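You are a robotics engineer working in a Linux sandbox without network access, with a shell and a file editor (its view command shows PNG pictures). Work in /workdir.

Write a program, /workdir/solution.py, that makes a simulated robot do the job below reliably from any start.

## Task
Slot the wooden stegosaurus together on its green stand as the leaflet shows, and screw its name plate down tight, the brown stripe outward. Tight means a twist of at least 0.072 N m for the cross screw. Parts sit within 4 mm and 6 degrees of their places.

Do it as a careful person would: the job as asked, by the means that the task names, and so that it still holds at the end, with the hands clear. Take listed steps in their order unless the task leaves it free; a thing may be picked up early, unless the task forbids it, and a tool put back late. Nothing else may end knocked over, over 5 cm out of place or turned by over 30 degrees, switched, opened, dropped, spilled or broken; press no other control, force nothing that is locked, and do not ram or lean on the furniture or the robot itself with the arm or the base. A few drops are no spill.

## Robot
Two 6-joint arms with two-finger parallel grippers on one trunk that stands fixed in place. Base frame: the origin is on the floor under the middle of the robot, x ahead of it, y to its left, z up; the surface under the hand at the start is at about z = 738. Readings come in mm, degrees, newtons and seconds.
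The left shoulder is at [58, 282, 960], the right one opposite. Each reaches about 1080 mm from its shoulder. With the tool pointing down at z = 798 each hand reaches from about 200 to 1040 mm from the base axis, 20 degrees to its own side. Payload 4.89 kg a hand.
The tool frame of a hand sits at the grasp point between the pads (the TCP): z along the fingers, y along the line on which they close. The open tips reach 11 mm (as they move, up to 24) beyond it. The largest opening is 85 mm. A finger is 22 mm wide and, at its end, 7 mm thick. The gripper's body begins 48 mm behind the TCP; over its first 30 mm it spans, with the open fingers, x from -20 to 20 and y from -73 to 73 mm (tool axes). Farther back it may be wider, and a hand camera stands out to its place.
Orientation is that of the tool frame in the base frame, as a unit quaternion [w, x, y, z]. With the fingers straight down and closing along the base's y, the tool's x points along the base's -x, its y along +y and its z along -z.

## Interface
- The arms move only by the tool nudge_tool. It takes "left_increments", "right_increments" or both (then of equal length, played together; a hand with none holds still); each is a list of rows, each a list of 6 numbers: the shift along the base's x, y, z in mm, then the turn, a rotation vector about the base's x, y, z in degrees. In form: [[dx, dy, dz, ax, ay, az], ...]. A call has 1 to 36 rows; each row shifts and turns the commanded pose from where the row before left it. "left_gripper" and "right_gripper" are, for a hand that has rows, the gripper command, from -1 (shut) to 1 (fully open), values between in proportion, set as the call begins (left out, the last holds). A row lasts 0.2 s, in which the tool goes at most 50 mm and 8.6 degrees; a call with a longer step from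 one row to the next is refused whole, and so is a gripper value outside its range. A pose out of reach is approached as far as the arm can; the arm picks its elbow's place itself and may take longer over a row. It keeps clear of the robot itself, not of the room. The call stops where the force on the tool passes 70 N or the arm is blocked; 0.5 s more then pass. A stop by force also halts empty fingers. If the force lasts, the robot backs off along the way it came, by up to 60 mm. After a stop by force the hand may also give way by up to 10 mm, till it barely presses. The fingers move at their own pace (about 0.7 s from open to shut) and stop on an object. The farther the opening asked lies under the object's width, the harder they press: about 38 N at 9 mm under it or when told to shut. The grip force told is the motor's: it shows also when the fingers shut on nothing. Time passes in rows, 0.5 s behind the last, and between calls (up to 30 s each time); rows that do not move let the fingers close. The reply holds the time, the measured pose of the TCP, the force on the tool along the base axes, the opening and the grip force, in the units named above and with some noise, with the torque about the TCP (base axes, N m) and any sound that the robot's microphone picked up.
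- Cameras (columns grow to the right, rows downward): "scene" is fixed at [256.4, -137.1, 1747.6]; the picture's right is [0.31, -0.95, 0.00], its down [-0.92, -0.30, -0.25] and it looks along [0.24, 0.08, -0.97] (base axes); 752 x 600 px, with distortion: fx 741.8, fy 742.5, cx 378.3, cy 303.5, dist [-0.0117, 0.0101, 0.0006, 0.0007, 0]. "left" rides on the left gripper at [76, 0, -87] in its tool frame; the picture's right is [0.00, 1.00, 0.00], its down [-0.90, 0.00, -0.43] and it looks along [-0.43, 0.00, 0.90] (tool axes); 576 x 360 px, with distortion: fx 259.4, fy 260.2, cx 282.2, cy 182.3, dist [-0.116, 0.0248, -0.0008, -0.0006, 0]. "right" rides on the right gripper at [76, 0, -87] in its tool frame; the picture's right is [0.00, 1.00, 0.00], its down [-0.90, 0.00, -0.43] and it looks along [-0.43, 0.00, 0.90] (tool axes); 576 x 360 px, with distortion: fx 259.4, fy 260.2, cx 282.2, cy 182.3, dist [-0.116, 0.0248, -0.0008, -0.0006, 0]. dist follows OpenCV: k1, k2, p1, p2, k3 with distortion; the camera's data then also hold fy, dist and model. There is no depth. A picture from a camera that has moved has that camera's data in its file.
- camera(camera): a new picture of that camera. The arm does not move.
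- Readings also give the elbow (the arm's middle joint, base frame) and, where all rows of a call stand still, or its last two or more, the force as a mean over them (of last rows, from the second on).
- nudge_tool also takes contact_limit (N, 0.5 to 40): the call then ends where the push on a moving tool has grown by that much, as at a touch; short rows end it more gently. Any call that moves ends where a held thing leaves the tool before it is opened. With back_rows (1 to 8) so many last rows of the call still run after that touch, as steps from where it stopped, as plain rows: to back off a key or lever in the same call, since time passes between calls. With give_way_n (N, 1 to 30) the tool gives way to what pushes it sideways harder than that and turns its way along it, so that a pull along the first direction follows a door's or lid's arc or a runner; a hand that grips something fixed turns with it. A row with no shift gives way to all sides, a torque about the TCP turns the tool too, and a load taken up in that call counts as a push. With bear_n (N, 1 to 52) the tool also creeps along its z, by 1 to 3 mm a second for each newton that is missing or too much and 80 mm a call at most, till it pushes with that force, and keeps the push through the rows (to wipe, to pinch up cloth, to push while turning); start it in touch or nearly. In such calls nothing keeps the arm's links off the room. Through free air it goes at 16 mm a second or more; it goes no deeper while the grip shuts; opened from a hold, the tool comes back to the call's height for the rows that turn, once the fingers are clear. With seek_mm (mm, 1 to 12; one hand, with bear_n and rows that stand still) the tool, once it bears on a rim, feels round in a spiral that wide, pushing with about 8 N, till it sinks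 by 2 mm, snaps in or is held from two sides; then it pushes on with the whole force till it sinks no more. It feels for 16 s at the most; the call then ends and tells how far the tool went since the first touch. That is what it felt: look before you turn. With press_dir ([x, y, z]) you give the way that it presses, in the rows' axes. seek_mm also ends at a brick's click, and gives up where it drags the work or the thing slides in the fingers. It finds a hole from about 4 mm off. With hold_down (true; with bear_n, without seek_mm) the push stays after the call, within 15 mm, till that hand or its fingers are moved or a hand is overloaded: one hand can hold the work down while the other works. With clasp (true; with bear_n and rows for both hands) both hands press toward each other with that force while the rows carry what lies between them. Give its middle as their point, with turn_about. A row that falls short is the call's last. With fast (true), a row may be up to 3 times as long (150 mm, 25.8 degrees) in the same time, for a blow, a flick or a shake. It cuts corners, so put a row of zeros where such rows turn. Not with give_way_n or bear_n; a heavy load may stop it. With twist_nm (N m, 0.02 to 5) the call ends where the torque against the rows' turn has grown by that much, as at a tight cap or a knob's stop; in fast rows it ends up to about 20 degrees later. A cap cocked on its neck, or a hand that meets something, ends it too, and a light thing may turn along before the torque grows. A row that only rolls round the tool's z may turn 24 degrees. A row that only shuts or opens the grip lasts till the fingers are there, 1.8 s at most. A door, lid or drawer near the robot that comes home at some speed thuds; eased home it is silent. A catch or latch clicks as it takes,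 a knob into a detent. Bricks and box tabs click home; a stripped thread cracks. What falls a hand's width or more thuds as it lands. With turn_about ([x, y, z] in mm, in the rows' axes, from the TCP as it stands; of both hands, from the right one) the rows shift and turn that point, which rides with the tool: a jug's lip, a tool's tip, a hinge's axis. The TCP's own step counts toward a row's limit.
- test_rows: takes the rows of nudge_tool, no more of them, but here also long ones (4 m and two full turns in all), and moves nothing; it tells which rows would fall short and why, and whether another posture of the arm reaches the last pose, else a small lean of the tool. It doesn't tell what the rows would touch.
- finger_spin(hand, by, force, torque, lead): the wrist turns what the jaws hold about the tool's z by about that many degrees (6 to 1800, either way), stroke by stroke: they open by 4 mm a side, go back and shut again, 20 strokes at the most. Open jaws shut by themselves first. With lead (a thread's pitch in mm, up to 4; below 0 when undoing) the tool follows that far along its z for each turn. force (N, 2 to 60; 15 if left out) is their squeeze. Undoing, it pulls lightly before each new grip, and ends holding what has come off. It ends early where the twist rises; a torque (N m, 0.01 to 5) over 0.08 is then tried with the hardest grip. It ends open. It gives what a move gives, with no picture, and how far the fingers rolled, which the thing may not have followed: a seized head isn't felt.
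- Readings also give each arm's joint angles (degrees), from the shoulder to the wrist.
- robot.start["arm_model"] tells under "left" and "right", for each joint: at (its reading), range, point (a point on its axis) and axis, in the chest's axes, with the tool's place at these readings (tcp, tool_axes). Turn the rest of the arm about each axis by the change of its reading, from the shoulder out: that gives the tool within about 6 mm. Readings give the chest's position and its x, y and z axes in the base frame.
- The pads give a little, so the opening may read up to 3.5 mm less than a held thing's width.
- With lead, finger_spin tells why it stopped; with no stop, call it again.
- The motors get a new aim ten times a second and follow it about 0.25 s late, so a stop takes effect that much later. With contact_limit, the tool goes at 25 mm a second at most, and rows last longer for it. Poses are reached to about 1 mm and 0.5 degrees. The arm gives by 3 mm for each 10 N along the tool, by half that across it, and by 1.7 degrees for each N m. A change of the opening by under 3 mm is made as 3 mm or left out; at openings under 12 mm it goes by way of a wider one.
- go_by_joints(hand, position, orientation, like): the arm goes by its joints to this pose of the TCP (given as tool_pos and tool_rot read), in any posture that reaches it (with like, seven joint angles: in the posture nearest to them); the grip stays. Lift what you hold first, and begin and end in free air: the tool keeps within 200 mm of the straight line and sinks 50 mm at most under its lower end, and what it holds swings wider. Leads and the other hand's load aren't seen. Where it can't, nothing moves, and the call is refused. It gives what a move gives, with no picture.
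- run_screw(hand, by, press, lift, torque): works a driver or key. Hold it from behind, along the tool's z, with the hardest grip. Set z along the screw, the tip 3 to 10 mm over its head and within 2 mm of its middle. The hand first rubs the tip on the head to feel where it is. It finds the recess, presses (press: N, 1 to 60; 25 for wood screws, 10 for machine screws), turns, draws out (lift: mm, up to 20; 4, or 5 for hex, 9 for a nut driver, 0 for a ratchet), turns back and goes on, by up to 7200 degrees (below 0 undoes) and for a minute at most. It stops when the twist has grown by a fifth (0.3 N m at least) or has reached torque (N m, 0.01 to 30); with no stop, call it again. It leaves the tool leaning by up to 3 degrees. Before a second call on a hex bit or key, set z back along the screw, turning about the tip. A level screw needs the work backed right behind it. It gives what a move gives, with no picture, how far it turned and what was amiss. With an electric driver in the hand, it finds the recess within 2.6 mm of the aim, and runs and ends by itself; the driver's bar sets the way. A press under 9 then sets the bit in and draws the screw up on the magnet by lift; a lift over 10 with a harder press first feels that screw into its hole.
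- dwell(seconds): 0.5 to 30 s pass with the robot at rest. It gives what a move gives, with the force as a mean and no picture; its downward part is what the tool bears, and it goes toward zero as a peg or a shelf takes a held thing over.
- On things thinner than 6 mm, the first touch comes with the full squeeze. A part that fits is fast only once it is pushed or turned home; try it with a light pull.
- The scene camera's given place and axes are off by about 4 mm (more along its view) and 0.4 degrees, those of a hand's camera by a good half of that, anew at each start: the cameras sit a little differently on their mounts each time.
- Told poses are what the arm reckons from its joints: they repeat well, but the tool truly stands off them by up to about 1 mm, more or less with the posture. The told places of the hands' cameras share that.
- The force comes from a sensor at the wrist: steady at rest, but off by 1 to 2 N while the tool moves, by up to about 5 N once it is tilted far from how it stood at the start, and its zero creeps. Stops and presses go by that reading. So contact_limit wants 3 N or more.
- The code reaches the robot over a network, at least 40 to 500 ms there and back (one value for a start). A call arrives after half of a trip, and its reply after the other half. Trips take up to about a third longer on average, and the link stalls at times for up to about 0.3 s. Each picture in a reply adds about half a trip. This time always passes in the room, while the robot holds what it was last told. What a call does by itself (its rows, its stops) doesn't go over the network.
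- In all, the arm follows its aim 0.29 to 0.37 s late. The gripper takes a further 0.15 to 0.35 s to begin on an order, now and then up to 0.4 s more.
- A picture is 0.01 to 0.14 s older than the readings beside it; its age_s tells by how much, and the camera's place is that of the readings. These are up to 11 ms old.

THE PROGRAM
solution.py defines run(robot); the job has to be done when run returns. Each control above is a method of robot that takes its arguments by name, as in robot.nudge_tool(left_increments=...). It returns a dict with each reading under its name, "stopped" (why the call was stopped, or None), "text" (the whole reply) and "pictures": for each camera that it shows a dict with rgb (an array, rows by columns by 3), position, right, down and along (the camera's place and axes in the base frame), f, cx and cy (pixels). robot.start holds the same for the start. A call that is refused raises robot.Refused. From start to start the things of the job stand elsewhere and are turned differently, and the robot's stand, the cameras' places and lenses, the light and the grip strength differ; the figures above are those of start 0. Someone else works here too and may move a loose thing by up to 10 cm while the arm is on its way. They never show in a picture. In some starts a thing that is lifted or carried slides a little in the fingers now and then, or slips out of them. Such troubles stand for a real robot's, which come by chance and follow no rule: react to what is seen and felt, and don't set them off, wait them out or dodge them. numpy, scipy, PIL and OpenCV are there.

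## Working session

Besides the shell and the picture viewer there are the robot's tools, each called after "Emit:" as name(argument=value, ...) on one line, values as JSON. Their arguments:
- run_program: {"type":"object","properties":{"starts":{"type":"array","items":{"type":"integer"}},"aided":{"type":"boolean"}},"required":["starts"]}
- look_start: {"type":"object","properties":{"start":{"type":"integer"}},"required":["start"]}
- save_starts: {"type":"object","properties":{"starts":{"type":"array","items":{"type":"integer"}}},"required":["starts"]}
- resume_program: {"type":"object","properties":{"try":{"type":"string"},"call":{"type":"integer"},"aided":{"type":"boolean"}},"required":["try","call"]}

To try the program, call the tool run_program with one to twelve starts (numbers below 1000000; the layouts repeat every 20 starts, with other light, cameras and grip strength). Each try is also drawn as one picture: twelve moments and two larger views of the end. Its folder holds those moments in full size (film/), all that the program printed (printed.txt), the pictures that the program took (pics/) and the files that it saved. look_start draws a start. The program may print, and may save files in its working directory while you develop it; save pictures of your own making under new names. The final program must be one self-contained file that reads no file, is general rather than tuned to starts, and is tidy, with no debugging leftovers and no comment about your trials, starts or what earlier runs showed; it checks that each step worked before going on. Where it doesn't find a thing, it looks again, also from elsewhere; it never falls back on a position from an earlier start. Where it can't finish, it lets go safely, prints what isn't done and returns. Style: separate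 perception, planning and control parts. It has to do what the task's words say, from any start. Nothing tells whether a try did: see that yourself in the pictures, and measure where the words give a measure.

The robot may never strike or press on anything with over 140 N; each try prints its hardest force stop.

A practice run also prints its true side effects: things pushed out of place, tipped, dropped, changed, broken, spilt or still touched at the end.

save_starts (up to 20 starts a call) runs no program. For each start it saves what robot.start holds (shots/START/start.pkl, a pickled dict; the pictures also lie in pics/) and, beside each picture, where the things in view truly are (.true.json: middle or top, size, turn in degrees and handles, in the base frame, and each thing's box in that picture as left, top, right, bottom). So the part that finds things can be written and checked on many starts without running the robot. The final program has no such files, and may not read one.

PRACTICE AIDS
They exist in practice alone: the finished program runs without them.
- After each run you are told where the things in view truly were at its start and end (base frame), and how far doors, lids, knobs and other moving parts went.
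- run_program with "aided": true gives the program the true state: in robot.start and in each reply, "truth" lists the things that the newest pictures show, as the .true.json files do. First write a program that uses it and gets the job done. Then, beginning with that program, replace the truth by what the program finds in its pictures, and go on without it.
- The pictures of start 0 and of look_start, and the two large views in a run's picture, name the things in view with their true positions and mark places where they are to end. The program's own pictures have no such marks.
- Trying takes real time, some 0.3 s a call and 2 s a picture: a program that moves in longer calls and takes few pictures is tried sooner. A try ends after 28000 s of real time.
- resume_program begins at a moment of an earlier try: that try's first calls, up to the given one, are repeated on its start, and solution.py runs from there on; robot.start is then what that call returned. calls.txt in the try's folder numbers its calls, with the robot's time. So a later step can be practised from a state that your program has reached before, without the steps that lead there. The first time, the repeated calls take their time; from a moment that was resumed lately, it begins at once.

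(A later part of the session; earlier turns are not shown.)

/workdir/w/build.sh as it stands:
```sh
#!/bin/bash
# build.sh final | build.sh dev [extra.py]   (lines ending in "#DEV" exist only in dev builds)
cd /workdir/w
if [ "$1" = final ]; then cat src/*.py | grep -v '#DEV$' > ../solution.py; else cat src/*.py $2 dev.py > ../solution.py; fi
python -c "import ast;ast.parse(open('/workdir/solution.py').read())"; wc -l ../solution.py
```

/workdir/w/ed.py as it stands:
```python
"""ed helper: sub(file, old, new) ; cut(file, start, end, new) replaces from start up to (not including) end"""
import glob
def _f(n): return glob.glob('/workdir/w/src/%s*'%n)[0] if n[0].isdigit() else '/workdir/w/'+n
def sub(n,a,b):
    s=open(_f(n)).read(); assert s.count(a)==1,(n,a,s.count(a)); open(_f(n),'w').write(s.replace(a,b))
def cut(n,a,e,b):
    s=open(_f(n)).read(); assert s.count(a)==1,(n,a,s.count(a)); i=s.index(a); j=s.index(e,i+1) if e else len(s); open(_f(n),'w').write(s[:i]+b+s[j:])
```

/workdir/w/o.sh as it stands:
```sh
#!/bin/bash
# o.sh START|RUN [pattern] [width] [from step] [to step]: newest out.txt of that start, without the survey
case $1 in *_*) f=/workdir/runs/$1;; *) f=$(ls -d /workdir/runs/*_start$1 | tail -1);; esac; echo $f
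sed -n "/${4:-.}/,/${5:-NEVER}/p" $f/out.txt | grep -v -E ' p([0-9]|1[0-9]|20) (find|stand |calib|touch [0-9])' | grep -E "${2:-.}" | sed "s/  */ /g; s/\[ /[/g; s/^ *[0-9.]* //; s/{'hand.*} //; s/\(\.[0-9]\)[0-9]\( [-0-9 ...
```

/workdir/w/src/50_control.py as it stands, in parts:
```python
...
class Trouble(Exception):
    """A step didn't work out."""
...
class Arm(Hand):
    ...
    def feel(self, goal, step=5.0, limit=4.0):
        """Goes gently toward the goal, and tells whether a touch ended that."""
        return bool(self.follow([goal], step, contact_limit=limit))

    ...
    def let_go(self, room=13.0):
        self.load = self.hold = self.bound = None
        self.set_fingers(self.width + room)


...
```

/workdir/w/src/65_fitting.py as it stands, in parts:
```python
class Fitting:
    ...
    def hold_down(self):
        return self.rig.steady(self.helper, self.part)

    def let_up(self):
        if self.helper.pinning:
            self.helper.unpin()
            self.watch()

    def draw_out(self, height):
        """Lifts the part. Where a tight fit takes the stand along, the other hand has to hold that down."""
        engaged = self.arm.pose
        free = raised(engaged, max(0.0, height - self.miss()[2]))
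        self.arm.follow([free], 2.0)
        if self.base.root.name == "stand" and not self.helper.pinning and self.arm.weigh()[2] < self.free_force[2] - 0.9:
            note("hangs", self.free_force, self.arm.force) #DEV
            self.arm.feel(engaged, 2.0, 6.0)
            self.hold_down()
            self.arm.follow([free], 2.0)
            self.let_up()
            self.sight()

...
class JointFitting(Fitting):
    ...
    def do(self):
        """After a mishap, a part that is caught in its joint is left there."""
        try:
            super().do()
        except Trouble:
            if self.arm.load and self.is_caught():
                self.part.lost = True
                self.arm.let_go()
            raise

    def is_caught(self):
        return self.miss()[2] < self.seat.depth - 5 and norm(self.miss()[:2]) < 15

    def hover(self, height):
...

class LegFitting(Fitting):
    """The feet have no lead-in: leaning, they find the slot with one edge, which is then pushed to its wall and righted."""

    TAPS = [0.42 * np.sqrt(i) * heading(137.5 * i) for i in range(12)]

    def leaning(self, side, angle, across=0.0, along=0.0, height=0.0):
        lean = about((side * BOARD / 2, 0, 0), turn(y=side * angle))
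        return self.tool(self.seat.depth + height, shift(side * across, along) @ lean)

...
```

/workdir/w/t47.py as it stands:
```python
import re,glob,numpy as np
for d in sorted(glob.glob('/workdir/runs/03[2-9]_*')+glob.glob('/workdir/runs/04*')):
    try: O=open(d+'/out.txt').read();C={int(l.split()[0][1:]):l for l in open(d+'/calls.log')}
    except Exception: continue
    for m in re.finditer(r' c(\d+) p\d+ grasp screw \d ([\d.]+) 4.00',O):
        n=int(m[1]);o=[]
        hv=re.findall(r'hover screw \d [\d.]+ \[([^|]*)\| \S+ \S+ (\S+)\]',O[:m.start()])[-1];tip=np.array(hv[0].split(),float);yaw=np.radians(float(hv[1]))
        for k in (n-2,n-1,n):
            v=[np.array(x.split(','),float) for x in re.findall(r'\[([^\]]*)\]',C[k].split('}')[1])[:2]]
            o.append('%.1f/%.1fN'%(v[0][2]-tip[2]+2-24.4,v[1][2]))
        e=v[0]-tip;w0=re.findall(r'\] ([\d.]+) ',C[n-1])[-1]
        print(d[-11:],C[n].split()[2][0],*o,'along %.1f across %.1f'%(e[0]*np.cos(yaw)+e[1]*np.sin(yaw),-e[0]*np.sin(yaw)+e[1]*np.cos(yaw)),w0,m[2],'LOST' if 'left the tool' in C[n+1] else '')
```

```bash
cd /workdir/w; cat > e1.py <<'EOF'
from ed import *
sub('65','''            self.arm.feel(engaged, 2.0, 6.0)
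            self.hold_down()
''','''            self.arm.feel(engaged, 2.0, 6.0)
            self.brace()
''')
sub('65','''    def let_up(self):''','''    def brace(self):
        """Gets ready for a pull on the part."""
        self.hold_down()

    def let_up(self):''')
sub('65','''            if self.arm.load and self.is_caught():
                self.part.lost = True
                self.arm.let_go()
            raise
''','''            if self.arm.load and self.is_caught():
                self.leave()
            raise

    def leave(self):
        self.part.lost = True
        self.arm.let_go()
''')
sub('65','''    def draw_out(self, height):
        if self.is_caught() and not self.hold_down():
            raise Trouble(f"the {self.part.name} is stuck")
        super().draw_out(height)
''','''    def brace(self):
        if not self.hold_down():
            self.leave()
            raise Trouble(f"the {self.part.name} is stuck")

    def draw_out(self, height):
        if self.is_caught():
            self.brace()
        super().draw_out(height)
''')
sub('65','class LegFitting(Fitting):','class LegFitting(JointFitting):')
EOF
python e1.py; ./o.sh 74 . 200 "STEP tighten screw 1" "STEP put back"
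```

```text
/workdir/runs/044_start74
c196 p49 STEP tighten screw 1
c196 p49 plan screwdriver right [0.0 0.0 85.4 | 180.0 0.0 -90.0] 0.00
c200 p50 hover screwdriver 0.61 [543.3 -186.5 733.2 | 0.0 -0.0 -78.1] [-0.0 -1.3 -0.2 | 0.0 -0.0 -0.5]
c200 p50 TRUTH rewdriver [544 -182 783] y89 t83 rel[136. -164. 36.]
c203 p50 grasp screwdriver 31.7 33 [-0.6 -0.5 0.8]
c210 p52 sighted [-0.3 1.4 0.2 | 1.2 0.3 0.0] [0.4 0.5 0.7 0.6]
c213 p54 sighted [1.0 0.0 -0.1 | -0.1 -0.7 -0.0] [0.4 0.3 0.8 0.6]
c217 p54 > run_screw ['turned: 843.0']
c217 p54 driven [0.2 -4.6 2.7 | 0.1 -0.8 -118.1] [-0.4 -0.2 -0.4]
c221 p55 sighted [-0.8 -0.5 -0.4 | -0.5 0.7 0.0] [0.4 0.7]
c224 p55 > run_screw ['turned: 601.0', 'stopped: the bit has found no recess']
c224 p55 driven [-0.1 -4.3 -13.4 | -0.7 1.0 38.3] [-0.3 -0.4 1.8]
c228 p56 sighted [-0.3 1.5 10.2 | -0.8 0.1 -0.0] [0.3 0.7]
c231 p56 > run_screw ['turned: 2.0', 'stopped: the twist has grown']
c231 p56 driven [0.1 0.9 -8.0 | -2.0 0.4 -67.1] [0. 0.6 2.6]
c233 p56 STEP tighten screw 2
c233 p56 plan screwdriver right [-0.0 -2.6 76.0 | -179.5 0.5 -89.9] 0.00
c237 p58 sighted [0.7 -0.4 3.2 | 1.2 -0.7 -0.0] [0.3 0.3 0.7 0.6]
c240 p60 sighted [-0.9 -0.1 0.0 | 0.1 0.9 -0.0] [0.3 0. 0.7 0.6]
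c241 p60 TROUBLE the screwdriver has slid in the fingers
c242 p60 STEP tighten screw 2
c242 p60 plan screwdriver right [-0.2 -0.3 72.7 | -179.3 -0.8 -89.9] 0.00
c246 p62 sighted [0.1 -0.2 0.0 | -0.0 0.2 0.0] [0.3 0.4 0.5 0.5]
c249 p64 sighted [-0.1 0.5 -0.1 | -0.0 -0.1 -0.0] [0.4 0.4 0.5 0.5]
c253 p64 lined 2 [-0.0 -0.0 35.2 | 0.0 0.0 -0.3] [-0.2 0.1 -0.3]
c254 p64 tap [0.0 0.2 3.8 | 0.0 0.0 -0.3] [0.1 -0.2 -0.2]
c255 p64 pressed [0.2 0.4 -0.7 | 0.0 0.0 -0.3] [-0.9 -0.9 5.6]
c259 p66 seated screwdriver 0.57 [-0.0 0.0 -0.2 | -0.1 0.4 -0.0]
c259 p66 TRUTH rewdriver [544 -183 783] y106 t83 rel[130. -162. 36.]
c259 p66 plan screwdriver left [0.0 0.0 85.4 | 180.0 0.0 180.0] 0.00
c263 p67 hover screwdriver 0.52 [544.4 -186.3 732.6 | -0.1 0.3 -72.6] [0.0 0.0 0.0 | 0.0 -0.0 -0.0]
c263 p67 TRUTH rewdriver [544 -183 783] y106 t83 rel[130. -162. 36.]
c266 p67 grasp screwdriver 34.4 33 [-0.1 0.2 3.7]
c273 p69 sighted [0.0 -0.7 0.5 | -0.5 -0.5 0.0] [0.4 0.5 0.7 0.7 ]
c276 p71 sighted [0.1 1.9 0.6 | 1.5 -0.2 -0.0] [0.3 0.4 0.7 0.6]
c280 p71 > run_screw ['turned: 480.0']
c280 p71 driven [-1.9 0.3 3.1 | 0.5 -1.5 -138.5] [-0.2 0. -1. ]
c282 p71 hangs [0.3 -0.3 0.3] [0.5 0.3 -0.8]
c288 p71 bear stand right [-60.8 -34.3 18.2 | -179.9 53.9 -101.5] [0.2 -1.1 -9.4] [0.1 -6. 19.5]
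c292 p72 sighted [1.0 0.1 -0.6 | -0.1 -0.1 0.0] [0.4 0.7]
c292 p72 TRUTH ame plate [613 -20 749] y-72 t0 rel[1. -43. 2.]; oss screw [624 -55 748] y103 t0 rel[37. -44. 1.]; oss screw [601 17 747] y-41 t0 rel[-38. -43. 0.]
c294 p73 sighted [-2.5 -1.3 4.4 | -0.7 1.6 -0.0] [0.4 0.6]
c298 p73 > run_screw ['turned: 512.0']
c298 p73 driven [-3.8 0.4 0.8 | 0.3 -1.2 -136.3] [-0.7 0.7 -1.2]
c302 p74 sighted [-0.9 -0.9 2.3 | -0.8 0.2 -0.0] [0.4 0.7]
c305 p74 > run_screw ['turned: 221.0', 'stopped: the twist has grown']
c305 p74 driven [-0.6 -1.2 -4.3 | -1.4 0.1 -12.0] [0.1 -0.1 0.3]
c306 p74 slack -0.1 0.01
c308 p74 STEP put back screwdriver
```

```bash
cd /workdir/w; ./build.sh dev
```

```text
3084 ../solution.py
```

Emit:
run_program(starts=[107,77,78,79,66,89], aided=true)

```text
start 107: the program ran to its end; ended at 2061 s after 893 calls; force stops 0; side effects: none; picture: runs/045_start107/film.png
truly, at the start (base frame, mm): dinosaur stand middle [526.0, -180.0, 751.0], turned -102.0 degrees; short leg frame middle [555.0, -441.0, 789.0], turned -44.0 degrees; tall leg frame middle [610.0, -1.0, 797.0], turned -19.0 degrees; red rib middle [523.0, 29.0, 786.0], turned -19.0 degrees; orange rib middle [522.0, -410.0, 796.0], turned -44.0 degrees; yellow rib middle [567.0, 14.0, 791.0], turned -19.0 degrees; blue rib middle [480.0, 44.0, 779.0], turned -19.0 degrees; tail spike piece middle [489.0, -378.0, 771.0], turned -44.0 degrees; dinosaur backbone middle [650.0, -254.0, 795.0], turned -103.0 degrees; dinosaur head middle [443.0, 127.0, 754.0], turned -175.0 degrees; name plate middle [386.0, -144.0, 765.0], turned -106.0 degrees; cross screw middle [375.0, -464.0, 747.0], turned -158.0 degrees; cross screw middle [349.0, -42.0, 746.0], turned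 -153.0 degrees; stegosaurus leaflet middle [834.0, -351.0, 876.0], turned -88.0 degrees; red round brick middle [610.0, 227.0, 755.0], turned 83.0 degrees; purple two-by-two brick middle [613.0, 289.0, 755.0], turned -93.0 degrees
truly, at the end (base frame, mm): dinosaur stand middle [513.0, -194.0, 751.0], turned -100.0 degrees; short leg frame middle [543.0, -134.0, 789.0], turned -100.0 degrees; tall leg frame middle [521.0, -260.0, 798.0], turned -100.0 degrees; red rib middle [537.0, -165.0, 849.0], turned -100.0 degrees; orange rib middle [532.0, -196.0, 856.0], turned -100.0 degrees; yellow rib middle [527.0, -228.0, 857.0], turned -100.0 degrees; blue rib middle [515.0, -291.0, 841.0], turned -100.0 degrees; tail spike piece middle [509.0, -324.0, 837.0], turned -99.0 degrees; dinosaur backbone middle [529.0, -210.0, 831.0], turned -100.0 degrees; dinosaur head middle [556.0, -59.0, 832.0], turned -100.0 degrees; name plate middle [471.0, -187.0, 761.0], turned -100.0 degrees; cross screw middle [477.0, -150.0, 759.0], turned -72.0 degrees; cross screw middle [464.0, -224.0, 759.0], turned 144.0 degrees; stubby screwdriver middle [331.0, -339.0, 795.0], turned 101.0 degrees; slotted stand middle [522.0, -409.0, 750.0], turned -134.0 degrees; pink two-by-three brick middle [473.0, 354.0, 755.0], turned -95.0 degrees
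All done.

start 77: the program ran to its end; ended at 1766 s after 656 calls; force stops 0; side effects: none; picture: runs/045_start77/film.png
truly, at the start (base frame, mm): dinosaur stand middle [495.0, -214.0, 739.0], turned -96.0 degrees; short leg frame middle [528.0, -425.0, 777.0], turned -17.0 degrees; tall leg frame middle [690.0, 32.0, 785.0], turned -13.0 degrees; red rib middle [600.0, 52.0, 774.0], turned -13.0 degrees; orange rib middle [484.0, -411.0, 784.0], turned -17.0 degrees; yellow rib middle [645.0, 42.0, 779.0], turned -13.0 degrees; blue rib middle [555.0, 62.0, 767.0], turned -13.0 degrees; tail spike piece middle [440.0, -398.0, 759.0], turned -17.0 degrees; dinosaur backbone middle [656.0, -234.0, 783.0], turned -87.0 degrees; dinosaur head middle [556.0, 182.0, 742.0], turned 89.0 degrees; name plate middle [387.0, -38.0, 753.0], turned -92.0 degrees; cross screw middle [471.0, -503.0, 734.0], turned -136.0 degrees; cross screw middle [656.0, -441.0, 734.0], turned -36.0 degrees; stubby screwdriver middle [378.0, -241.0, 783.0], turned 84.0 degrees; backbone rest middle [655.0, -221.0, 761.0], turned -87.0 degrees; slotted stand middle [484.0, -411.0, 738.0], turned -107.0 degrees
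truly, at the end (base frame, mm): dinosaur stand middle [488.0, -221.0, 739.0], turned -94.0 degrees; short leg frame middle [511.0, -158.0, 777.0], turned -94.0 degrees; tall leg frame middle [503.0, -286.0, 785.0], turned -94.0 degrees; red rib middle [509.0, -190.0, 837.0], turned -94.0 degrees; orange rib middle [507.0, -222.0, 844.0], turned -94.0 degrees; yellow rib middle [505.0, -254.0, 844.0], turned -93.0 degrees; blue rib middle [500.0, -318.0, 829.0], turned -94.0 degrees; tail spike piece middle [498.0, -352.0, 825.0], turned 87.0 degrees; dinosaur backbone middle [506.0, -235.0, 819.0], turned -94.0 degrees; dinosaur head middle [517.0, -83.0, 820.0], turned -94.0 degrees; name plate middle [446.0, -219.0, 749.0], turned -94.0 degrees; cross screw middle [448.0, -181.0, 747.0], turned -65.0 degrees; cross screw middle [443.0, -256.0, 747.0], turned -110.0 degrees; slotted stand middle [485.0, -412.0, 738.0], turned -107.0 degrees; pink two-by-three brick middle [518.0, 374.0, 742.0], turned -98.0 degrees; stubby screwdriver middle [379.0, -242.0, 783.0], turned 104.0 degrees
All done.

start 78: the program ran to its end; ended at 1767 s after 620 calls; force stops 0; side effects: none; picture: runs/045_start78/film.png
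truly, at the start (base frame, mm): dinosaur stand middle [442.0, -148.0, 754.0], turned -90.0 degrees; short leg frame middle [527.0, -443.0, 792.0], turned -32.0 degrees; tall leg frame middle [463.0, 70.0, 801.0], turned 0.0 degrees; red rib middle [371.0, 70.0, 789.0], turned 0.0 degrees; orange rib middle [488.0, -419.0, 799.0], turned -32.0 degrees; yellow rib middle [417.0, 70.0, 795.0], turned 0.0 degrees; blue rib middle [325.0, 70.0, 782.0], turned 0.0 degrees; tail spike piece middle [448.0, -395.0, 774.0], turned -32.0 degrees; dinosaur backbone middle [581.0, -86.0, 798.0], turned -91.0 degrees; dinosaur head middle [252.0, -47.0, 758.0], turned -14.0 degrees; name plate middle [271.0, -147.0, 768.0], turned -79.0 degrees; cross screw middle [318.0, -57.0, 750.0], turned 99.0 degrees; cross screw middle [364.0, -463.0, 750.0], turned -57.0 degrees; slotted stand middle [488.0, -419.0, 753.0], turned -122.0 degrees; stubby screwdriver middle [309.0, -347.0, 799.0], turned 97.0 degrees; daisy blotter middle [505.0, -643.0, 760.0], turned -88.0 degrees
truly, at the end (base frame, mm): dinosaur stand middle [434.0, -148.0, 754.0], turned -93.0 degrees; short leg frame middle [456.0, -85.0, 792.0], turned -93.0 degrees; tall leg frame middle [450.0, -212.0, 801.0], turned -93.0 degrees; red rib middle [455.0, -117.0, 852.0], turned -93.0 degrees; orange rib middle [453.0, -149.0, 859.0], turned -93.0 degrees; yellow rib middle [452.0, -181.0, 860.0], turned -93.0 degrees; blue rib middle [448.0, -244.0, 844.0], turned -93.0 degrees; tail spike piece middle [446.0, -278.0, 840.0], turned -93.0 degrees; dinosaur backbone middle [452.0, -162.0, 834.0], turned -93.0 degrees; dinosaur head middle [460.0, -9.0, 835.0], turned -93.0 degrees; name plate middle [392.0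, -146.0, 764.0], turned -93.0 degrees; cross screw middle [393.0, -108.0, 762.0], turned -38.0 degrees; cross screw middle [389.0, -183.0, 762.0], turned -55.0 degrees; stubby screwdriver middle [310.0, -347.0, 799.0], turned 111.0 degrees; slotted stand middle [488.0, -419.0, 753.0], turned -121.0 degrees; purple two-by-two brick middle [472.0, 357.0, 758.0], turned -86.0 degrees
All done.

start 79: the program ran to its end; ended at 2079 s after 746 calls; force stops 0; side effects: none; picture: runs/045_start79/film.png
truly, at the start (base frame, mm): dinosaur stand middle [774.0, -10.0, 746.0], turned -73.0 degrees; short leg frame middle [927.0, -226.0, 784.0], turned 8.0 degrees; tall leg frame middle [933.0, 263.0, 793.0], turned 21.0 degrees; red rib middle [848.0, 229.0, 781.0], turned 21.0 degrees; orange rib middle [881.0, -232.0, 791.0], turned 8.0 degrees; yellow rib middle [891.0, 246.0, 787.0], turned 21.0 degrees; blue rib middle [805.0, 212.0, 774.0], turned 21.0 degrees; tail spike piece middle [835.0, -239.0, 766.0], turned 8.0 degrees; dinosaur backbone middle [920.0, -13.0, 790.0], turned -98.0 degrees; dinosaur head middle [629.0, 192.0, 750.0], turned -12.0 degrees; name plate middle [644.0, 53.0, 760.0], turned -81.0 degrees; cross screw middle [593.0, -9.0, 742.0], turned 154.0 degrees; cross screw middle [650.0, -221.0, 742.0], turned -106.0 degrees; stubby screwdriver middle [675.0, -148.0, 790.0], turned 95.0 degrees; fittings stand middle [659.0, -42.0, 756.0], turned -81.0 degrees; white two-by-three brick middle [690.0, 490.0, 750.0], turned -83.0 degrees
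truly, at the end (base frame, mm): dinosaur stand middle [769.0, -15.0, 746.0], turned -72.0 degrees; short leg frame middle [767.0, 52.0, 784.0], turned 108.0 degrees; tall leg frame middle [807.0, -70.0, 793.0], turned 108.0 degrees; red rib middle [778.0, 22.0, 844.0], turned 108.0 degrees; orange rib middle [788.0, -8.0, 851.0], turned 110.0 degrees; yellow rib middle [798.0, -39.0, 852.0], turned 108.0 degrees; blue rib middle [817.0, -100.0, 836.0], turned 107.0 degrees; tail spike piece middle [828.0, -132.0, 832.0], turned 109.0 degrees; dinosaur backbone middle [792.0, -22.0, 826.0], turned -72.0 degrees; dinosaur head middle [744.0, 124.0, 827.0], turned -72.0 degrees; name plate middle [729.0, -30.0, 756.0], turned -72.0 degrees; cross screw middle [717.0, 7.0, 754.0], turned -13.0 degrees; cross screw middle [740.0, -65.0, 754.0], turned -62.0 degrees; pink two-by-three brick middle [614.0, 555.0, 750.0], turned -82.0 degrees; white two-by-three brick middle [690.0, 490.0, 750.0], turned -83.0 degrees; yellow two-by-three building plate middle [680.0, 568.0, 743.0], turned -81.0 degrees
All done.

start 66: the program ran to its end; ended at 1609 s after 620 calls; force stops 0; side effects: none; picture: runs/045_start66/film.png
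truly, at the start (base frame, mm): dinosaur stand middle [439.0, -73.0, 738.0], turned -86.0 degrees; short leg frame middle [509.0, -323.0, 776.0], turned 6.0 degrees; tall leg frame middle [550.0, 232.0, 785.0], turned 12.0 degrees; red rib middle [461.0, 212.0, 773.0], turned 12.0 degrees; orange rib middle [463.0, -327.0, 783.0], turned 6.0 degrees; yellow rib middle [506.0, 222.0, 779.0], turned 12.0 degrees; blue rib middle [416.0, 202.0, 766.0], turned 12.0 degrees; tail spike piece middle [417.0, -332.0, 758.0], turned 6.0 degrees; dinosaur backbone middle [560.0, -40.0, 782.0], turned -90.0 degrees; dinosaur head middle [408.0, 76.0, 742.0], turned -47.0 degrees; name plate middle [308.0, -11.0, 752.0], turned -92.0 degrees; cross screw middle [467.0, -234.0, 734.0], turned 23.0 degrees; cross screw middle [536.0, -257.0, 734.0], turned 137.0 degrees; stegosaurus leaflet middle [737.0, -47.0, 863.0], turned -90.0 degrees; slotted stand middle [463.0, -327.0, 737.0], turned -84.0 degrees; red round brick middle [510.0, 402.0, 742.0], turned 90.0 degrees
truly, at the end (base frame, mm): dinosaur stand middle [435.0, -89.0, 738.0], turned -85.0 degrees; short leg frame middle [448.0, -23.0, 776.0], turned 95.0 degrees; tall leg frame middle [459.0, -151.0, 785.0], turned -85.0 degrees; red rib middle [451.0, -55.0, 836.0], turned -86.0 degrees; orange rib middle [454.0, -86.0, 843.0], turned 95.0 degrees; yellow rib middle [456.0, -118.0, 844.0], turned -85.0 degrees; blue rib middle [461.0, -182.0, 829.0], turned -86.0 degrees; tail spike piece middle [464.0, -216.0, 824.0], turned 95.0 degrees; dinosaur backbone middle [455.0, -100.0, 818.0], turned -86.0 degrees; dinosaur head middle [443.0, 53.0, 819.0], turned -86.0 degrees; name plate middle [392.0, -92.0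, 748.0], turned -86.0 degrees; cross screw middle [389.0, -54.0, 746.0], turned -67.0 degrees; cross screw middle [395.0, -130.0, 746.0], turned -40.0 degrees; white two-by-three brick middle [427.0, 438.0, 742.0], turned -90.0 degrees; corrugated card middle [450.0, -539.0, 744.0], turned -88.0 degrees; yellow two-by-three building plate middle [426.0, 517.0, 736.0], turned -87.0 degrees
All done.

start 89: the program ran to its end; ended at 294 s after 100 calls; force stops 0; side effects: none; picture: runs/045_start89/film.png
truly, at the start (base frame, mm): dinosaur stand middle [427.0, -128.0, 738.0], turned -97.0 degrees; short leg frame middle [460.0, -380.0, 776.0], turned -23.0 degrees; tall leg frame middle [478.0, 115.0, 785.0], turned 0.0 degrees; red rib middle [386.0, 115.0, 773.0], turned 0.0 degrees; orange rib middle [417.0, -362.0, 783.0], turned -23.0 degrees; yellow rib middle [432.0, 115.0, 779.0], turned 0.0 degrees; blue rib middle [340.0, 114.0, 766.0], turned 0.0 degrees; tail spike piece middle [375.0, -344.0, 758.0], turned -23.0 degrees; dinosaur backbone middle [559.0, -116.0, 782.0], turned -91.0 degrees; dinosaur head middle [268.0, -7.0, 742.0], turned -158.0 degrees; name plate middle [320.0, -144.0, 752.0], turned -96.0 degrees; cross screw middle [229.0, -329.0, 734.0], turned 107.0 degrees; cross screw middle [432.0, 6.0, 734.0], turned 11.0 degrees; stegosaurus leaflet middle [775.0, -203.0, 863.0], turned -92.0 degrees; red round brick middle [520.0, 287.0, 742.0], turned 83.0 degrees; purple two-by-two brick middle [523.0, 349.0, 742.0], turned -93.0 degrees
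truly, at the end (base frame, mm): dinosaur stand middle [427.0, -128.0, 738.0], turned -97.0 degrees; short leg frame middle [460.0, -380.0, 776.0], turned -23.0 degrees; tall leg frame middle [478.0, 115.0, 785.0], turned 0.0 degrees; red rib middle [386.0, 115.0, 773.0], turned 0.0 degrees; orange rib middle [417.0, -362.0, 783.0], turned -23.0 degrees; yellow rib middle [432.0, 115.0, 779.0], turned 0.0 degrees; blue rib middle [340.0, 114.0, 766.0], turned 0.0 degrees; tail spike piece middle [375.0, -344.0, 758.0], turned -23.0 degrees; dinosaur backbone middle [559.0, -116.0, 782.0], turned -91.0 degrees; dinosaur head middle [268.0, -7.0, 742.0], turned -158.0 degrees; name plate middle [385.0, -124.0, 748.0], turned -97.0 degrees; cross screw middle [229.0, -329.0, 734.0], turned 107.0 degrees; cross screw middle [432.0, 6.0, 734.0], turned 11.0 degrees; pink two-by-three brick middle [383.0, 413.0, 742.0], turned -95.0 degrees; yellow two-by-three building plate middle [450.0, 411.0, 735.0], turned -94.0 degrees; yellow two-by-two sloped brick middle [530.0, 413.0, 742.0], turned 82.0 degrees
Couldn't fit the screw 1: the left arm has no free way.
Not done: fit screw 1
```

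```bash
cd /workdir/w; cp -r src src_045; for s in 107 77 78 79 66; do ./o.sh $s "TROUBLE|sidled|rub 1 |hangs|left the tool|cpu|stopover|no recess" 130; done; ./o.sh 89 . 200 "STEP find screw 1"
```

```text
/workdir/runs/045_start107
c135 p37 > nudge_tool {} ['stopped in row 4 (right hand): the held thing left the tool; the commanded pose is now the measured one
c135 p37 TROUBLE the screw 2 isn't where it was
c310 p50 TROUBLE the screw 2 didn't go in
c419 p54 TROUBLE the screw 2 didn't go in
c494 p62 hangs [0.5 0.8 -1.1] [0.5 1.7 -3.1]
c538 p72 hangs [0. 1.2 -1.5] [0.4 0.1 -2.9]
c893 p167 cpu 157.06
/workdir/runs/045_start77
c71 p22 > nudge_tool {'contact_limit': 4.0} ['stopped in row 12 (left hand): the held thing left the tool; the commanded pose is n
c71 p22 TROUBLE the name plate isn't where it was
c129 p37 stopover right [20.8 0.0 15.5 | 180.0 -78.0 180.0] [523.2 -32.7 732.1 | 0.0 -78.0 14.0]
c258 p61 hangs [-0.3 0.2 -1.4] [-0.2 -0.2 -3.4]
c510 p134 rub 1 [2.1 -0.7 15.6 | 1.1 0.4 -0.2] [1. 1.6 7. ]
c522 p134 rub 1 [0.5 -0.9 15.7 | 1.0 0.5 -0.2] [0.6 -2.2 7. ]
c537 p135 sidled 1.5 [6, -6] [2.6 -0.9 16.9 | 0.8 0.1 0.0] [1.2 -0.5 -0.3]
c540 p136 sidled -1.5 [6, -6] [2.3 -1.8 14.3 | 0.0 0.5 -0.0] [1.2 -0.1 -1.2]
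c545 p137 sidled 3.0 [6, -6] [2.3 2.8 16.5 | 1.1 0.4 0.1] [0.8 -1.2 -0.5]
c551 p138 sidled -3.0 [6, -6] [3.1 -2.6 16.9 | 1.1 0.4 0.1] [0.1 -0.1 -1. ]
c656 p163 cpu 166.41
/workdir/runs/045_start78
c227 p55 hangs [-0.1 0.3 -0.6] [-0.1 0.4 -1.6]
c401 p103 rub 1 [-0.5 0.8 9.1 | 0.9 0.3 -0.0] [-0.5 0.1 4.6]
c620 p151 cpu 147.39
/workdir/runs/045_start79
c511 p155 rub 1 [-0.4 0.2 15.8 | -0.6 1.0 0.2] [0.4 0.1 3.7]
c553 p183 rub 1 [-0.8 0.4 15.1 | -1.0 3.9 0.1] [0.9 -1.1 3.9]
c611 p221 sidled -1.5 [6, -6] [-2.4 -1.9 13.1 | -0.8 2.9 -0.2] [0.3 0.1 -0.3]
c617 p225 sidled 1.5 [6, -6] [-1.5 0.8 13.1 | -1.7 2.7 -0.6] [0.2 -0.1 0. ]
c625 p229 sidled -3.0 [6, -6] [1.0 -4.8 11.5 | -1.1 2.6 -0.3] [0.2 0.1 0.3]
c746 p263 cpu 255.66
/workdir/runs/045_start66
c127 p36 stopover right [20.8 -0.0 15.5 | 113.0 57.9 -70.2] [484.7 104.1 732.1 | 0.0 -78.0 -132.4]
c165 p44 > nudge_tool {} ['stopped in row 4 (left hand): the held thing left the tool; the commanded pose is now the measured one'
c165 p44 TROUBLE the screw 2 isn't where it was
c187 p51 TROUBLE the screw 2 isn't where it was
c188 p51 > nudge_tool {'contact_limit': 15.0} ['stopped in row 4 (left hand): the held thing left the tool; the commanded pose is 
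c211 p58 > nudge_tool {} ['stopped in row 4 (right hand): the held thing left the tool; the commanded pose is now the measured one
c211 p58 TROUBLE the screw 2 isn't where it was
c620 p164 cpu 160.70
/workdir/runs/045_start89
c78 p24 STEP find screw 1
c83 p26 screw [226.4 -331.8 732.9] 0.80 [232.9 -322.7 731.3 | -0.0 -78.0 55.9]
c83 p26 TRUTH oss screw [229 -329 734] y107 t78 rel[224. -172. -12.]; oss screw [432 6 734] y11 t78 rel[-134. -11. -12.]
c83 p26 STEP find screw 2
c89 p29 screw [428.9 8.6 732.9] 0.75 [437.4 0.8 731.2 | -0.0 -78.0 -42.4]
c89 p29 TRUTH oss screw [229 -329 734] y107 t78 rel[224. -172. -12.]; oss screw [432 6 734] y11 t78 rel[-134. -11. -12.]
c89 p29 STEP fit screw 1
c89 p29 stopover left [23.2 4.1 8.7 | -49.8 50.2 144.4] [491.9 31.1 731.6 | -0.0 -78.0 145.9]
c92 p29 TROUBLE the left arm has no free way
c93 p29 STEP fit screw 1
c93 p29 stopover left [23.2 4.1 8.7 | -49.8 50.2 144.4] [491.9 31.1 731.6 | -0.0 -78.0 145.9]
c94 p29 TROUBLE the left arm has no free way
c95 p29 STEP fit screw 1
c95 p29 stopover left [23.2 4.1 8.7 | -49.8 50.2 144.4] [491.9 31.1 731.6 | -0.0 -78.0 145.9]
c96 p29 TROUBLE the left arm has no free way
c97 p29 STEP fit screw 1
c97 p29 stopover left [23.2 4.1 8.7 | -49.8 50.2 144.4] [491.9 31.1 731.6 | -0.0 -78.0 145.9]
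c98 p29 TROUBLE the left arm has no free way
c100 p29 cpu 104.76
```

```bash
cd /workdir/w; ./o.sh 107 . 170 "STEP fit screw 1" "STEP tighten screw 1" | awk '/ tap /{printf "%s ", $4" "$5" "$6";"; next} {print}' | cut -c1-520
```

```text
/workdir/runs/045_start107
c89 p30 STEP fit screw 1
c89 p30 plan screw 1 right [23.8 0.0 1.3 | 180.0 -78.0 180.0] 0.00 left [0.0 0.0 35.5 | 180.0 0.0 180.0] 0.00
c93 p31 hover screw 1 0.98 [367.6 -467.2 744.4 | 0.0 -77.9 -155.1] [0.1 0.5 -0.4 | 0.1 0.0 0.0]
c93 p31 TRUTH oss screw [375 -464 747] y-158 t77 rel[309. -89. -12.]; oss screw [349 -42 746] y-153 t78 rel[-98. -202. -13.]
c96 p31 low 0.43
c98 p31 grasp screw 1 4.0 4.00 [-0.6 0.7 -0.9]
c105 p33 offered [0.1 -1.1 -1.2 | 0.0 0.0 0.1] [0.7 -0.1 -0.2 | -0.1 1.2 0.6] [0.4 0.2 0.5]
c108 p33 grasp screw 1 9.1 9.00 [-0.5 1. 0.7]
c113 p34 sighted [0.4 0.6 0.0 | 1.5 -0.5 -0.0] [0.4 0.6 0.4] [-0.4 -0.2 -0.0 | 0.0 0.0 0.0]
c115 p35 sighted [-0.8 0.0 -0.4 | 0.1 0.2 0.0] [0.2 0.5 0.3] [-0.4 -0.2 -0.0 | 0.0 0.0 0.0]
c118 p35 gauge [5.5 -5.2 7.3 | 0.1 -0.1 0.1] [-0.4 0.3 0.7]
[-0.2 -0.1 1.3; c123 p35 > finger_spin ['fingers rolled: 0.0', 'strokes: 0', 'stopped: the jaws are shut, and hold nothing']
c126 p36 seated screw 1 0.46 [-0.0 0.0 -1.1 | -0.5 -0.5 0.0] name plate 0.48 [-0.4 -0.4 -0.0 | 0.0 0.0 -0.3]
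c126 p36 TRUTH ame plate [480 -173 761] y-100 t0 rel[-1. -43. 2.]; oss screw [486 -136 764] y-59 t0 rel[-38. -43. 5.]; oss screw [349 -42 746] y-153 t78 rel[-107. -195. -
c126 p36 STEP fit screw 2
c126 p36 plan screw 2 right [23.8 0.0 1.3 | 180.0 -78.0 180.0] 0.00 left [0.0 0.0 35.5 | 180.0 0.0 180.0] 0.00
c129 p37 hover screw 2 0.75 [342.7 -39.1 744.3 | -0.0 -78.0 155.4] [-0.0 0.2 0.3 | 0.5 -0.0 0.1]
c129 p37 TRUTH oss screw [486 -136 764] y-59 t0 rel[-38. -43. 5.]; oss screw [349 -42 746] y-153 t78 rel[-107. -195. -13.]
c132 p37 low 0.23
c134 p37 grasp screw 2 3.5 4.00 [-2.8 -0.7 2.5]
c135 p37 > nudge_tool {} ['stopped in row 4 (right hand): the held thing left the tool; the commanded pose is now the measured one']
c135 p37 TROUBLE the screw 2 isn't where it was
c137 p37 STEP fit screw 2
c149 p43 screw [376.6 -37.7 746.0] 0.78 [380.7 -46.2 744.4 | 0.0 -78.0 -69.8]
c149 p43 TRUTH oss screw [486 -136 764] y-59 t0 rel[-38. -43. 5.]; oss screw [378 -39 746] y26 t78 rel[-115. -166. -13.]
c149 p43 plan screw 2 left [23.8 0.0 1.3 | 180.0 -78.0 180.0] 0.00 right [0.0 0.0 35.5 | 180.0 0.0 180.0] 0.00
c153 p44 hover screw 2 0.36 [380.1 -45.0 744.4 | -0.0 -78.0 -70.8] [-0.3 -0.1 1.2 | -0.9 -0.0 -0.2]
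c153 p44 TRUTH oss screw [486 -136 764] y-59 t0 rel[-38. -43. 5.]; oss screw [378 -39 746] y26 t78 rel[-115. -166. -13.]
c156 p44 low -0.21
c158 p44 grasp screw 2 4.0 4.00 [-0.2 -0.3 0.1]
c165 p46 offered [-0.7 -1.1 1.0 | 0.0 0.0 0.0] [-0.0 0.0 0.0 | 0.1 -0.0 -0.5] [0.2 0.4 0.6]
c168 p46 grasp screw 2 8.8 9.00 [-0.2 0.7 -0.7]
c173 p47 sighted [-0.0 -0.0 -0.1 | -0.1 0.0 0.0] [0.3 0.7 0.6] [-0.4 -0.3 0.0 | 0.0 0.0 -0.1]
c175 p48 sighted [-0.2 -0.0 -0.2 | -0.2 -0.2 0.0] [0.3 0.7 0.6] [-0.3 -0.2 0.0 | 0.0 0.0 -0.1]
c178 p48 gauge [-0.0 6.8 9.0 | -0.3 0.0 -0.1] [0. -0.6 0.5]
[0.0 0.1 7.1; [-0.4 0.8 3.4; [-0.8 0.9 2.8; [-0.0 1.3 3.2; [-0.4 -0.8 3.0; [0.3 1.4 3.2; [-2.0 1.1 3.0; [1.0 -0.4 3.1; [-0.8 2.5 3.0; [-1.8 -0.6 3.0; [2.1 2.1 3.0; [-2.3 1.7 2.9; [0.5 -1.5 3.0; [0.2 3.3 3.0; [-3.1 -0.2 2.9; [2.9 0.3 3.1; c214 p49 sighted [1.2 -0.2 0.6 | -0.4 -0.6 -0.0] [0.4 0.7 0.6] [0.9 1.7 0.0 | 0.0 0.0 2.2]
c217 p49 gauge [0.1 7.2 7.5 | -0.0 0.0 0.1] [0. 0.4 -0.1]
[0.1 0.0 6.9; [-0.7 0.6 7.0; [-0.4 -1.1 6.9; [1.0 0.6 7.1; [-1.8 0.2 7.1; [1.3 -1.4 6.9; [-0.4 1.6 7.0; [-0.9 -2.2 7.1; [2.4 0.6 6.9; [-2.1 1.4 6.9; [1.2 -2.6 6.7; [1.2 2.5 6.9; [-2.2 -1.3 7.1; [2.6 -0.3 3.0; [2.2 -0.6 2.9; [1.7 0.2 3.0; [2.6 -1.3 3.0; [3.4 0.6 2.8; [1.3 -0.3 2.9; [4.6 -1.5 2.8; [2.0 1.4 2.9; [1.6 -2.1 2.7; [5.2 0.9 2.9; [-0.1 0.6 2.8; [3.5 -2.8 3.0; [3.3 2.5 2.9; [0.3 -1.4 2.9; [5.4 -1.2 2.9; c277 p50 sighted [0.1 -0.5 0.1 | -1.3 0.0 0.0] [0.4 0.7 0.6] [1.0 2.4 0.0 | 0.0 0.0 2.6]
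c280 p50 gauge [-0.0 7.2 7.0 | 0.0 0.2 -0.2] [0.2 -0.8 0.8]
[-0.2 0.5 7.0; [-0.5 0.5 7.0; [-0.1 -0.7 7.0; [0.8 0.6 6.8; [-1.4 -0.3 6.9; [1.9 -1.4 7.1; [-0.6 2.3 7.0; [-1.1 -1.7 7.0; [2.3 0.8 6.9; [-2.4 1.0 7.1; [1.2 -3.0 7.3; [1.0 2.8 7.1; [-2.9 -1.2 6.9; [2.9 -0.6 7.0; c310 p50 TROUBLE the screw 2 didn't go in
c312 p50 STEP fit screw 2
c312 p50 plan screw 2 right [-0.9 -0.3 37.0 | 178.1 -0.5 179.9] 0.00
c314 p51 sighted [-0.1 -0.4 -0.0 | -1.2 0.1 0.0] [0.3 0.7 0.6] [0.4 2.2 0.1 | 0.0 0.0 2.4]
c316 p52 sighted [-0.1 -0.2 -0.1 | -0.6 0.0 0.0] [0.4 0.7 0.6] [0.5 2.2 0.1 | 0.0 0.0 2.4]
c319 p52 gauge [-0.1 6.8 6.9 | -0.0 0.1 0.1] [-0.9 -0.9 0.8]
[0.1 0.1 7.4; [-0.8 0.7 7.1; [0.6 -1.0 7.3; [0.7 1.3 7.3; [-2.1 -0.5 7.3; [1.7 -0.9 7.2; [-0.9 2.1 7.2; [-0.6 -1.4 7.2; [2.0 0.4 7.0; [-2.1 1.7 7.3; [1.3 -2.8 7.3; [0.4 3.3 7.3; [-2.9 -1.2 7.2; [2.7 -0.4 6.8; c351 p53 sighted [0.0 -0.4 0.0 | -1.1 0.2 0.0] [0.4 0.7 0.6] [0.7 2.0 0.1 | 0.0 0.0 2.2]
c354 p53 gauge [0.1 7.9 7.2 | 0.3 -0.1 0.2] [-1.1 0.2 0.5]
[-0.4 0.0 7.0; [-1.0 0.6 6.8; [-0.0 -1.5 7.0; [0.7 1.0 6.6; [-1.1 -0.2 7.1; [1.6 -1.5 6.6; [-1.1 2.3 6.8; [-0.7 -2.6 6.7; [2.5 1.2 6.9; [-2.7 1.0 6.7; [1.4 -2.3 7.1; [1.5 2.9 6.9; [-2.9 -1.0 6.9; [3.1 -1.1 6.4; c386 p54 sighted [-0.1 0.2 0.0 | 0.4 0.3 0.0] [0.4 0.7 0.6] [0.7 1.8 0.0 | 0.0 0.0 2.0]
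c389 p54 gauge [-0.3 7.6 7.0 | 0.0 0.1 -0.1] [-0.5 0.5 1.2]
[0.1 0.0 6.8; [-0.3 0.4 6.8; [-0.2 -1.0 6.9; [0.9 1.0 6.9; [-1.6 -0.0 7.0; [2.1 -0.9 6.8; [-1.2 1.8 7.1; [-1.4 -1.8 7.0; [2.3 0.8 6.8; [-1.8 0.9 6.9; [1.3 -2.8 7.0; [1.1 2.6 6.9; [-3.1 -0.9 7.1; [2.4 -0.7 6.8; c419 p54 TROUBLE the screw 2 didn't go in
c421 p54 STEP fit screw 2
c421 p54 plan screw 2 right [-1.2 -0.6 37.2 | 177.4 0.0 179.8] 0.00
c423 p55 sighted [0.1 -0.4 0.1 | -1.2 0.2 0.0] [0.4 0.7 0.6] [0.8 1.2 0.0 | 0.0 0.0 1.5]
c425 p56 sighted [0.1 -0.2 0.1 | -0.6 -0.0 -0.0] [0.4 0.7 0.6] [0.8 1.3 0.0 | 0.0 0.0 1.5]
c428 p56 gauge [0.3 7.7 6.8 | 0.0 0.0 -0.1] [0.1 -0.9 0.3]
[-0.3 -0.0 7.0; [-1.2 0.7 6.9; [-0.2 -1.4 6.9; [1.1 1.9 7.0; [-1.5 0.2 6.9; [1.7 -1.2 7.0; [-0.3 1.2 7.0; [-1.3 -1.6 6.8; [2.0 0.8 6.9; [-2.1 0.9 7.1; [1.7 -3.0 6.7; [0.5 2.7 6.9; [-2.7 -1.1 7.0; [2.9 -1.1 2.9; [3.0 -1.1 2.9; [2.2 -0.4 3.1; [3.3 -2.4 2.9; [3.8 -0.0 3.1; [1.0 -0.8 -0.6; c469 p56 > finger_spin ['fingers rolled: 900.0', 'strokes: 7']
c472 p57 seated screw 2 0.59 [-0.0 -0.0 -1.9 | 0.5 -0.8 -0.0] name plate 0.64 [0.4 0.0 0.0 | 0.0 0.0 -0.4]
c472 p57 TRUTH ame plate [482 -174 761] y-102 t0 rel[0. -43. 2.]; oss screw [490 -136 764] y-60 t0 rel[-39. -42. 5.]; oss screw [475 -211 762] y-21 t0 rel[38. -43. 3.]
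c472 p57 STEP tighten screw 1
```

```bash
cd /workdir/w; python t47.py | grep -E "^(045|45_)"; ./o.sh 77 . 170 "STEP fit blue" "STEP fit tail" | grep -v -E "rub -?[23567] "
```

```text
45_start107 r 0.6/0.0N 0.6/-1.1N 0.6/-0.9N along 3.7 across -0.5 16.8 4.00 
45_start107 r 0.8/-0.6N 0.8/-0.9N 1.7/2.5N along 3.8 across 0.1 16.8 3.50 LOST
45_start107 l 1.2/0.4N 1.0/0.3N 1.1/0.1N along 3.1 across -0.0 16.8 4.00 
045_start66 r 0.7/0.7N 0.7/0.7N 0.8/0.8N along 3.9 across -1.0 16.3 4.10 
045_start66 l 0.3/0.3N 0.3/0.0N 2.6/5.4N along 4.1 across -0.7 16.8 3.20 LOST
045_start66 l 0.5/-0.8N 0.5/-0.8N 4.1/9.2N along 3.9 across -0.2 16.8 0.00 LOST
045_start66 r 0.8/0.9N 0.8/0.7N 2.9/4.8N along 3.4 across -0.3 16.8 3.20 LOST
045_start66 r 0.6/1.0N 0.7/0.8N 0.7/0.8N along 3.8 across 1.0 16.8 4.10 
045_start77 r 0.8/0.4N 0.8/0.2N 0.7/0.0N along 4.0 across -0.4 17.7 4.10 
045_start77 r 0.8/0.3N 1.0/0.0N 1.0/0.4N along 3.5 across -0.6 16.7 4.10 
045_start78 r 0.6/0.5N 0.7/0.3N 1.6/3.2N along 3.9 across -0.1 16.3 4.10 
045_start78 r 0.7/1.4N 1.0/0.9N 1.1/3.8N along 3.4 across -0.1 16.8 4.10 
045_start79 r 0.4/0.4N 0.4/-0.1N 0.7/0.4N along 3.3 across 0.1 17.2 4.10 
045_start79 r 0.6/0.5N 0.6/0.1N 0.6/0.1N along 3.8 across 0.6 16.8 4.10 
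/workdir/runs/045_start77
c448 p116 STEP fit blue rib
c448 p116 plan blue rib right [0.0 0.0 73.4 | 180.0 0.0 90.0] 1.00
c451 p117 hover blue rib 0.74 [555.2 60.9 734.2 | -0.0 -0.1 167.3] [-0.4 0.1 -0.0 | -0.0 -0.1 0.0]
c451 p117 TRUTH blue rib [555 61 767] y-12 t0 rel[-287. 48. 20.]
c454 p117 grasp blue rib 4.8 5.00 [-0.6 0.3 -0.2]
c460 p119 sighted [-0.1 0.0 1.2 | 0.1 0.0 0.0] [0.6 0.7 0.7 0.5 0.5 0.5] [-1.1 0.4 -0.6 | 0.3 -0.0 0.2]
c463 p121 sighted [0.1 0.0 -0.2 | -0.0 0.0 -0.0] [0.7 0.5 0.6 0.5 0.5 0.5] [-1.3 0.3 -0.3 | 0.2 -0.1 0.2]
c470 p122 bear orange rib left [-4.5 -0.2 111.9 | -140.6 -0.6 90.7] [0.4 0.2 -12.0] [-2.3 -0.3 18.1]
c471 p123 swayed [-0.0 -0.0 0.0 | 0.0 0.0 0.0] [-0.0 -0.0 -0.0 | 0.0 0.0 0.0]
c472 p123 lined 0 [0.3 -0.0 27.0 | -0.0 0.0 0.0] [-0.1 0.3 -0.2]
c473 p123 tap [0.1 0.1 4.9 | -0.0 0.1 0.0] [-0.5 -1.4 2.7]
c474 p123 pressed [0.5 0.2 0.7 | -0.0 0.0 0.0] [0.9 -0.4 0.6]
c482 p126 seated blue rib 0.72 [-0.5 -0.2 0.0 | -0.4 1.0 -0.3] backbone 0.53 [-1.0 0.4 0.2 | 0.1 -0.1 0.1]
c482 p126 TRUTH blue rib [499 -318 829] y-94 t1 rel[95. 19. 82.]; backbone [505 -236 819] y-94 t0 rel[13. 19. 72.]
c482 p126 STEP fit tail spikes
```

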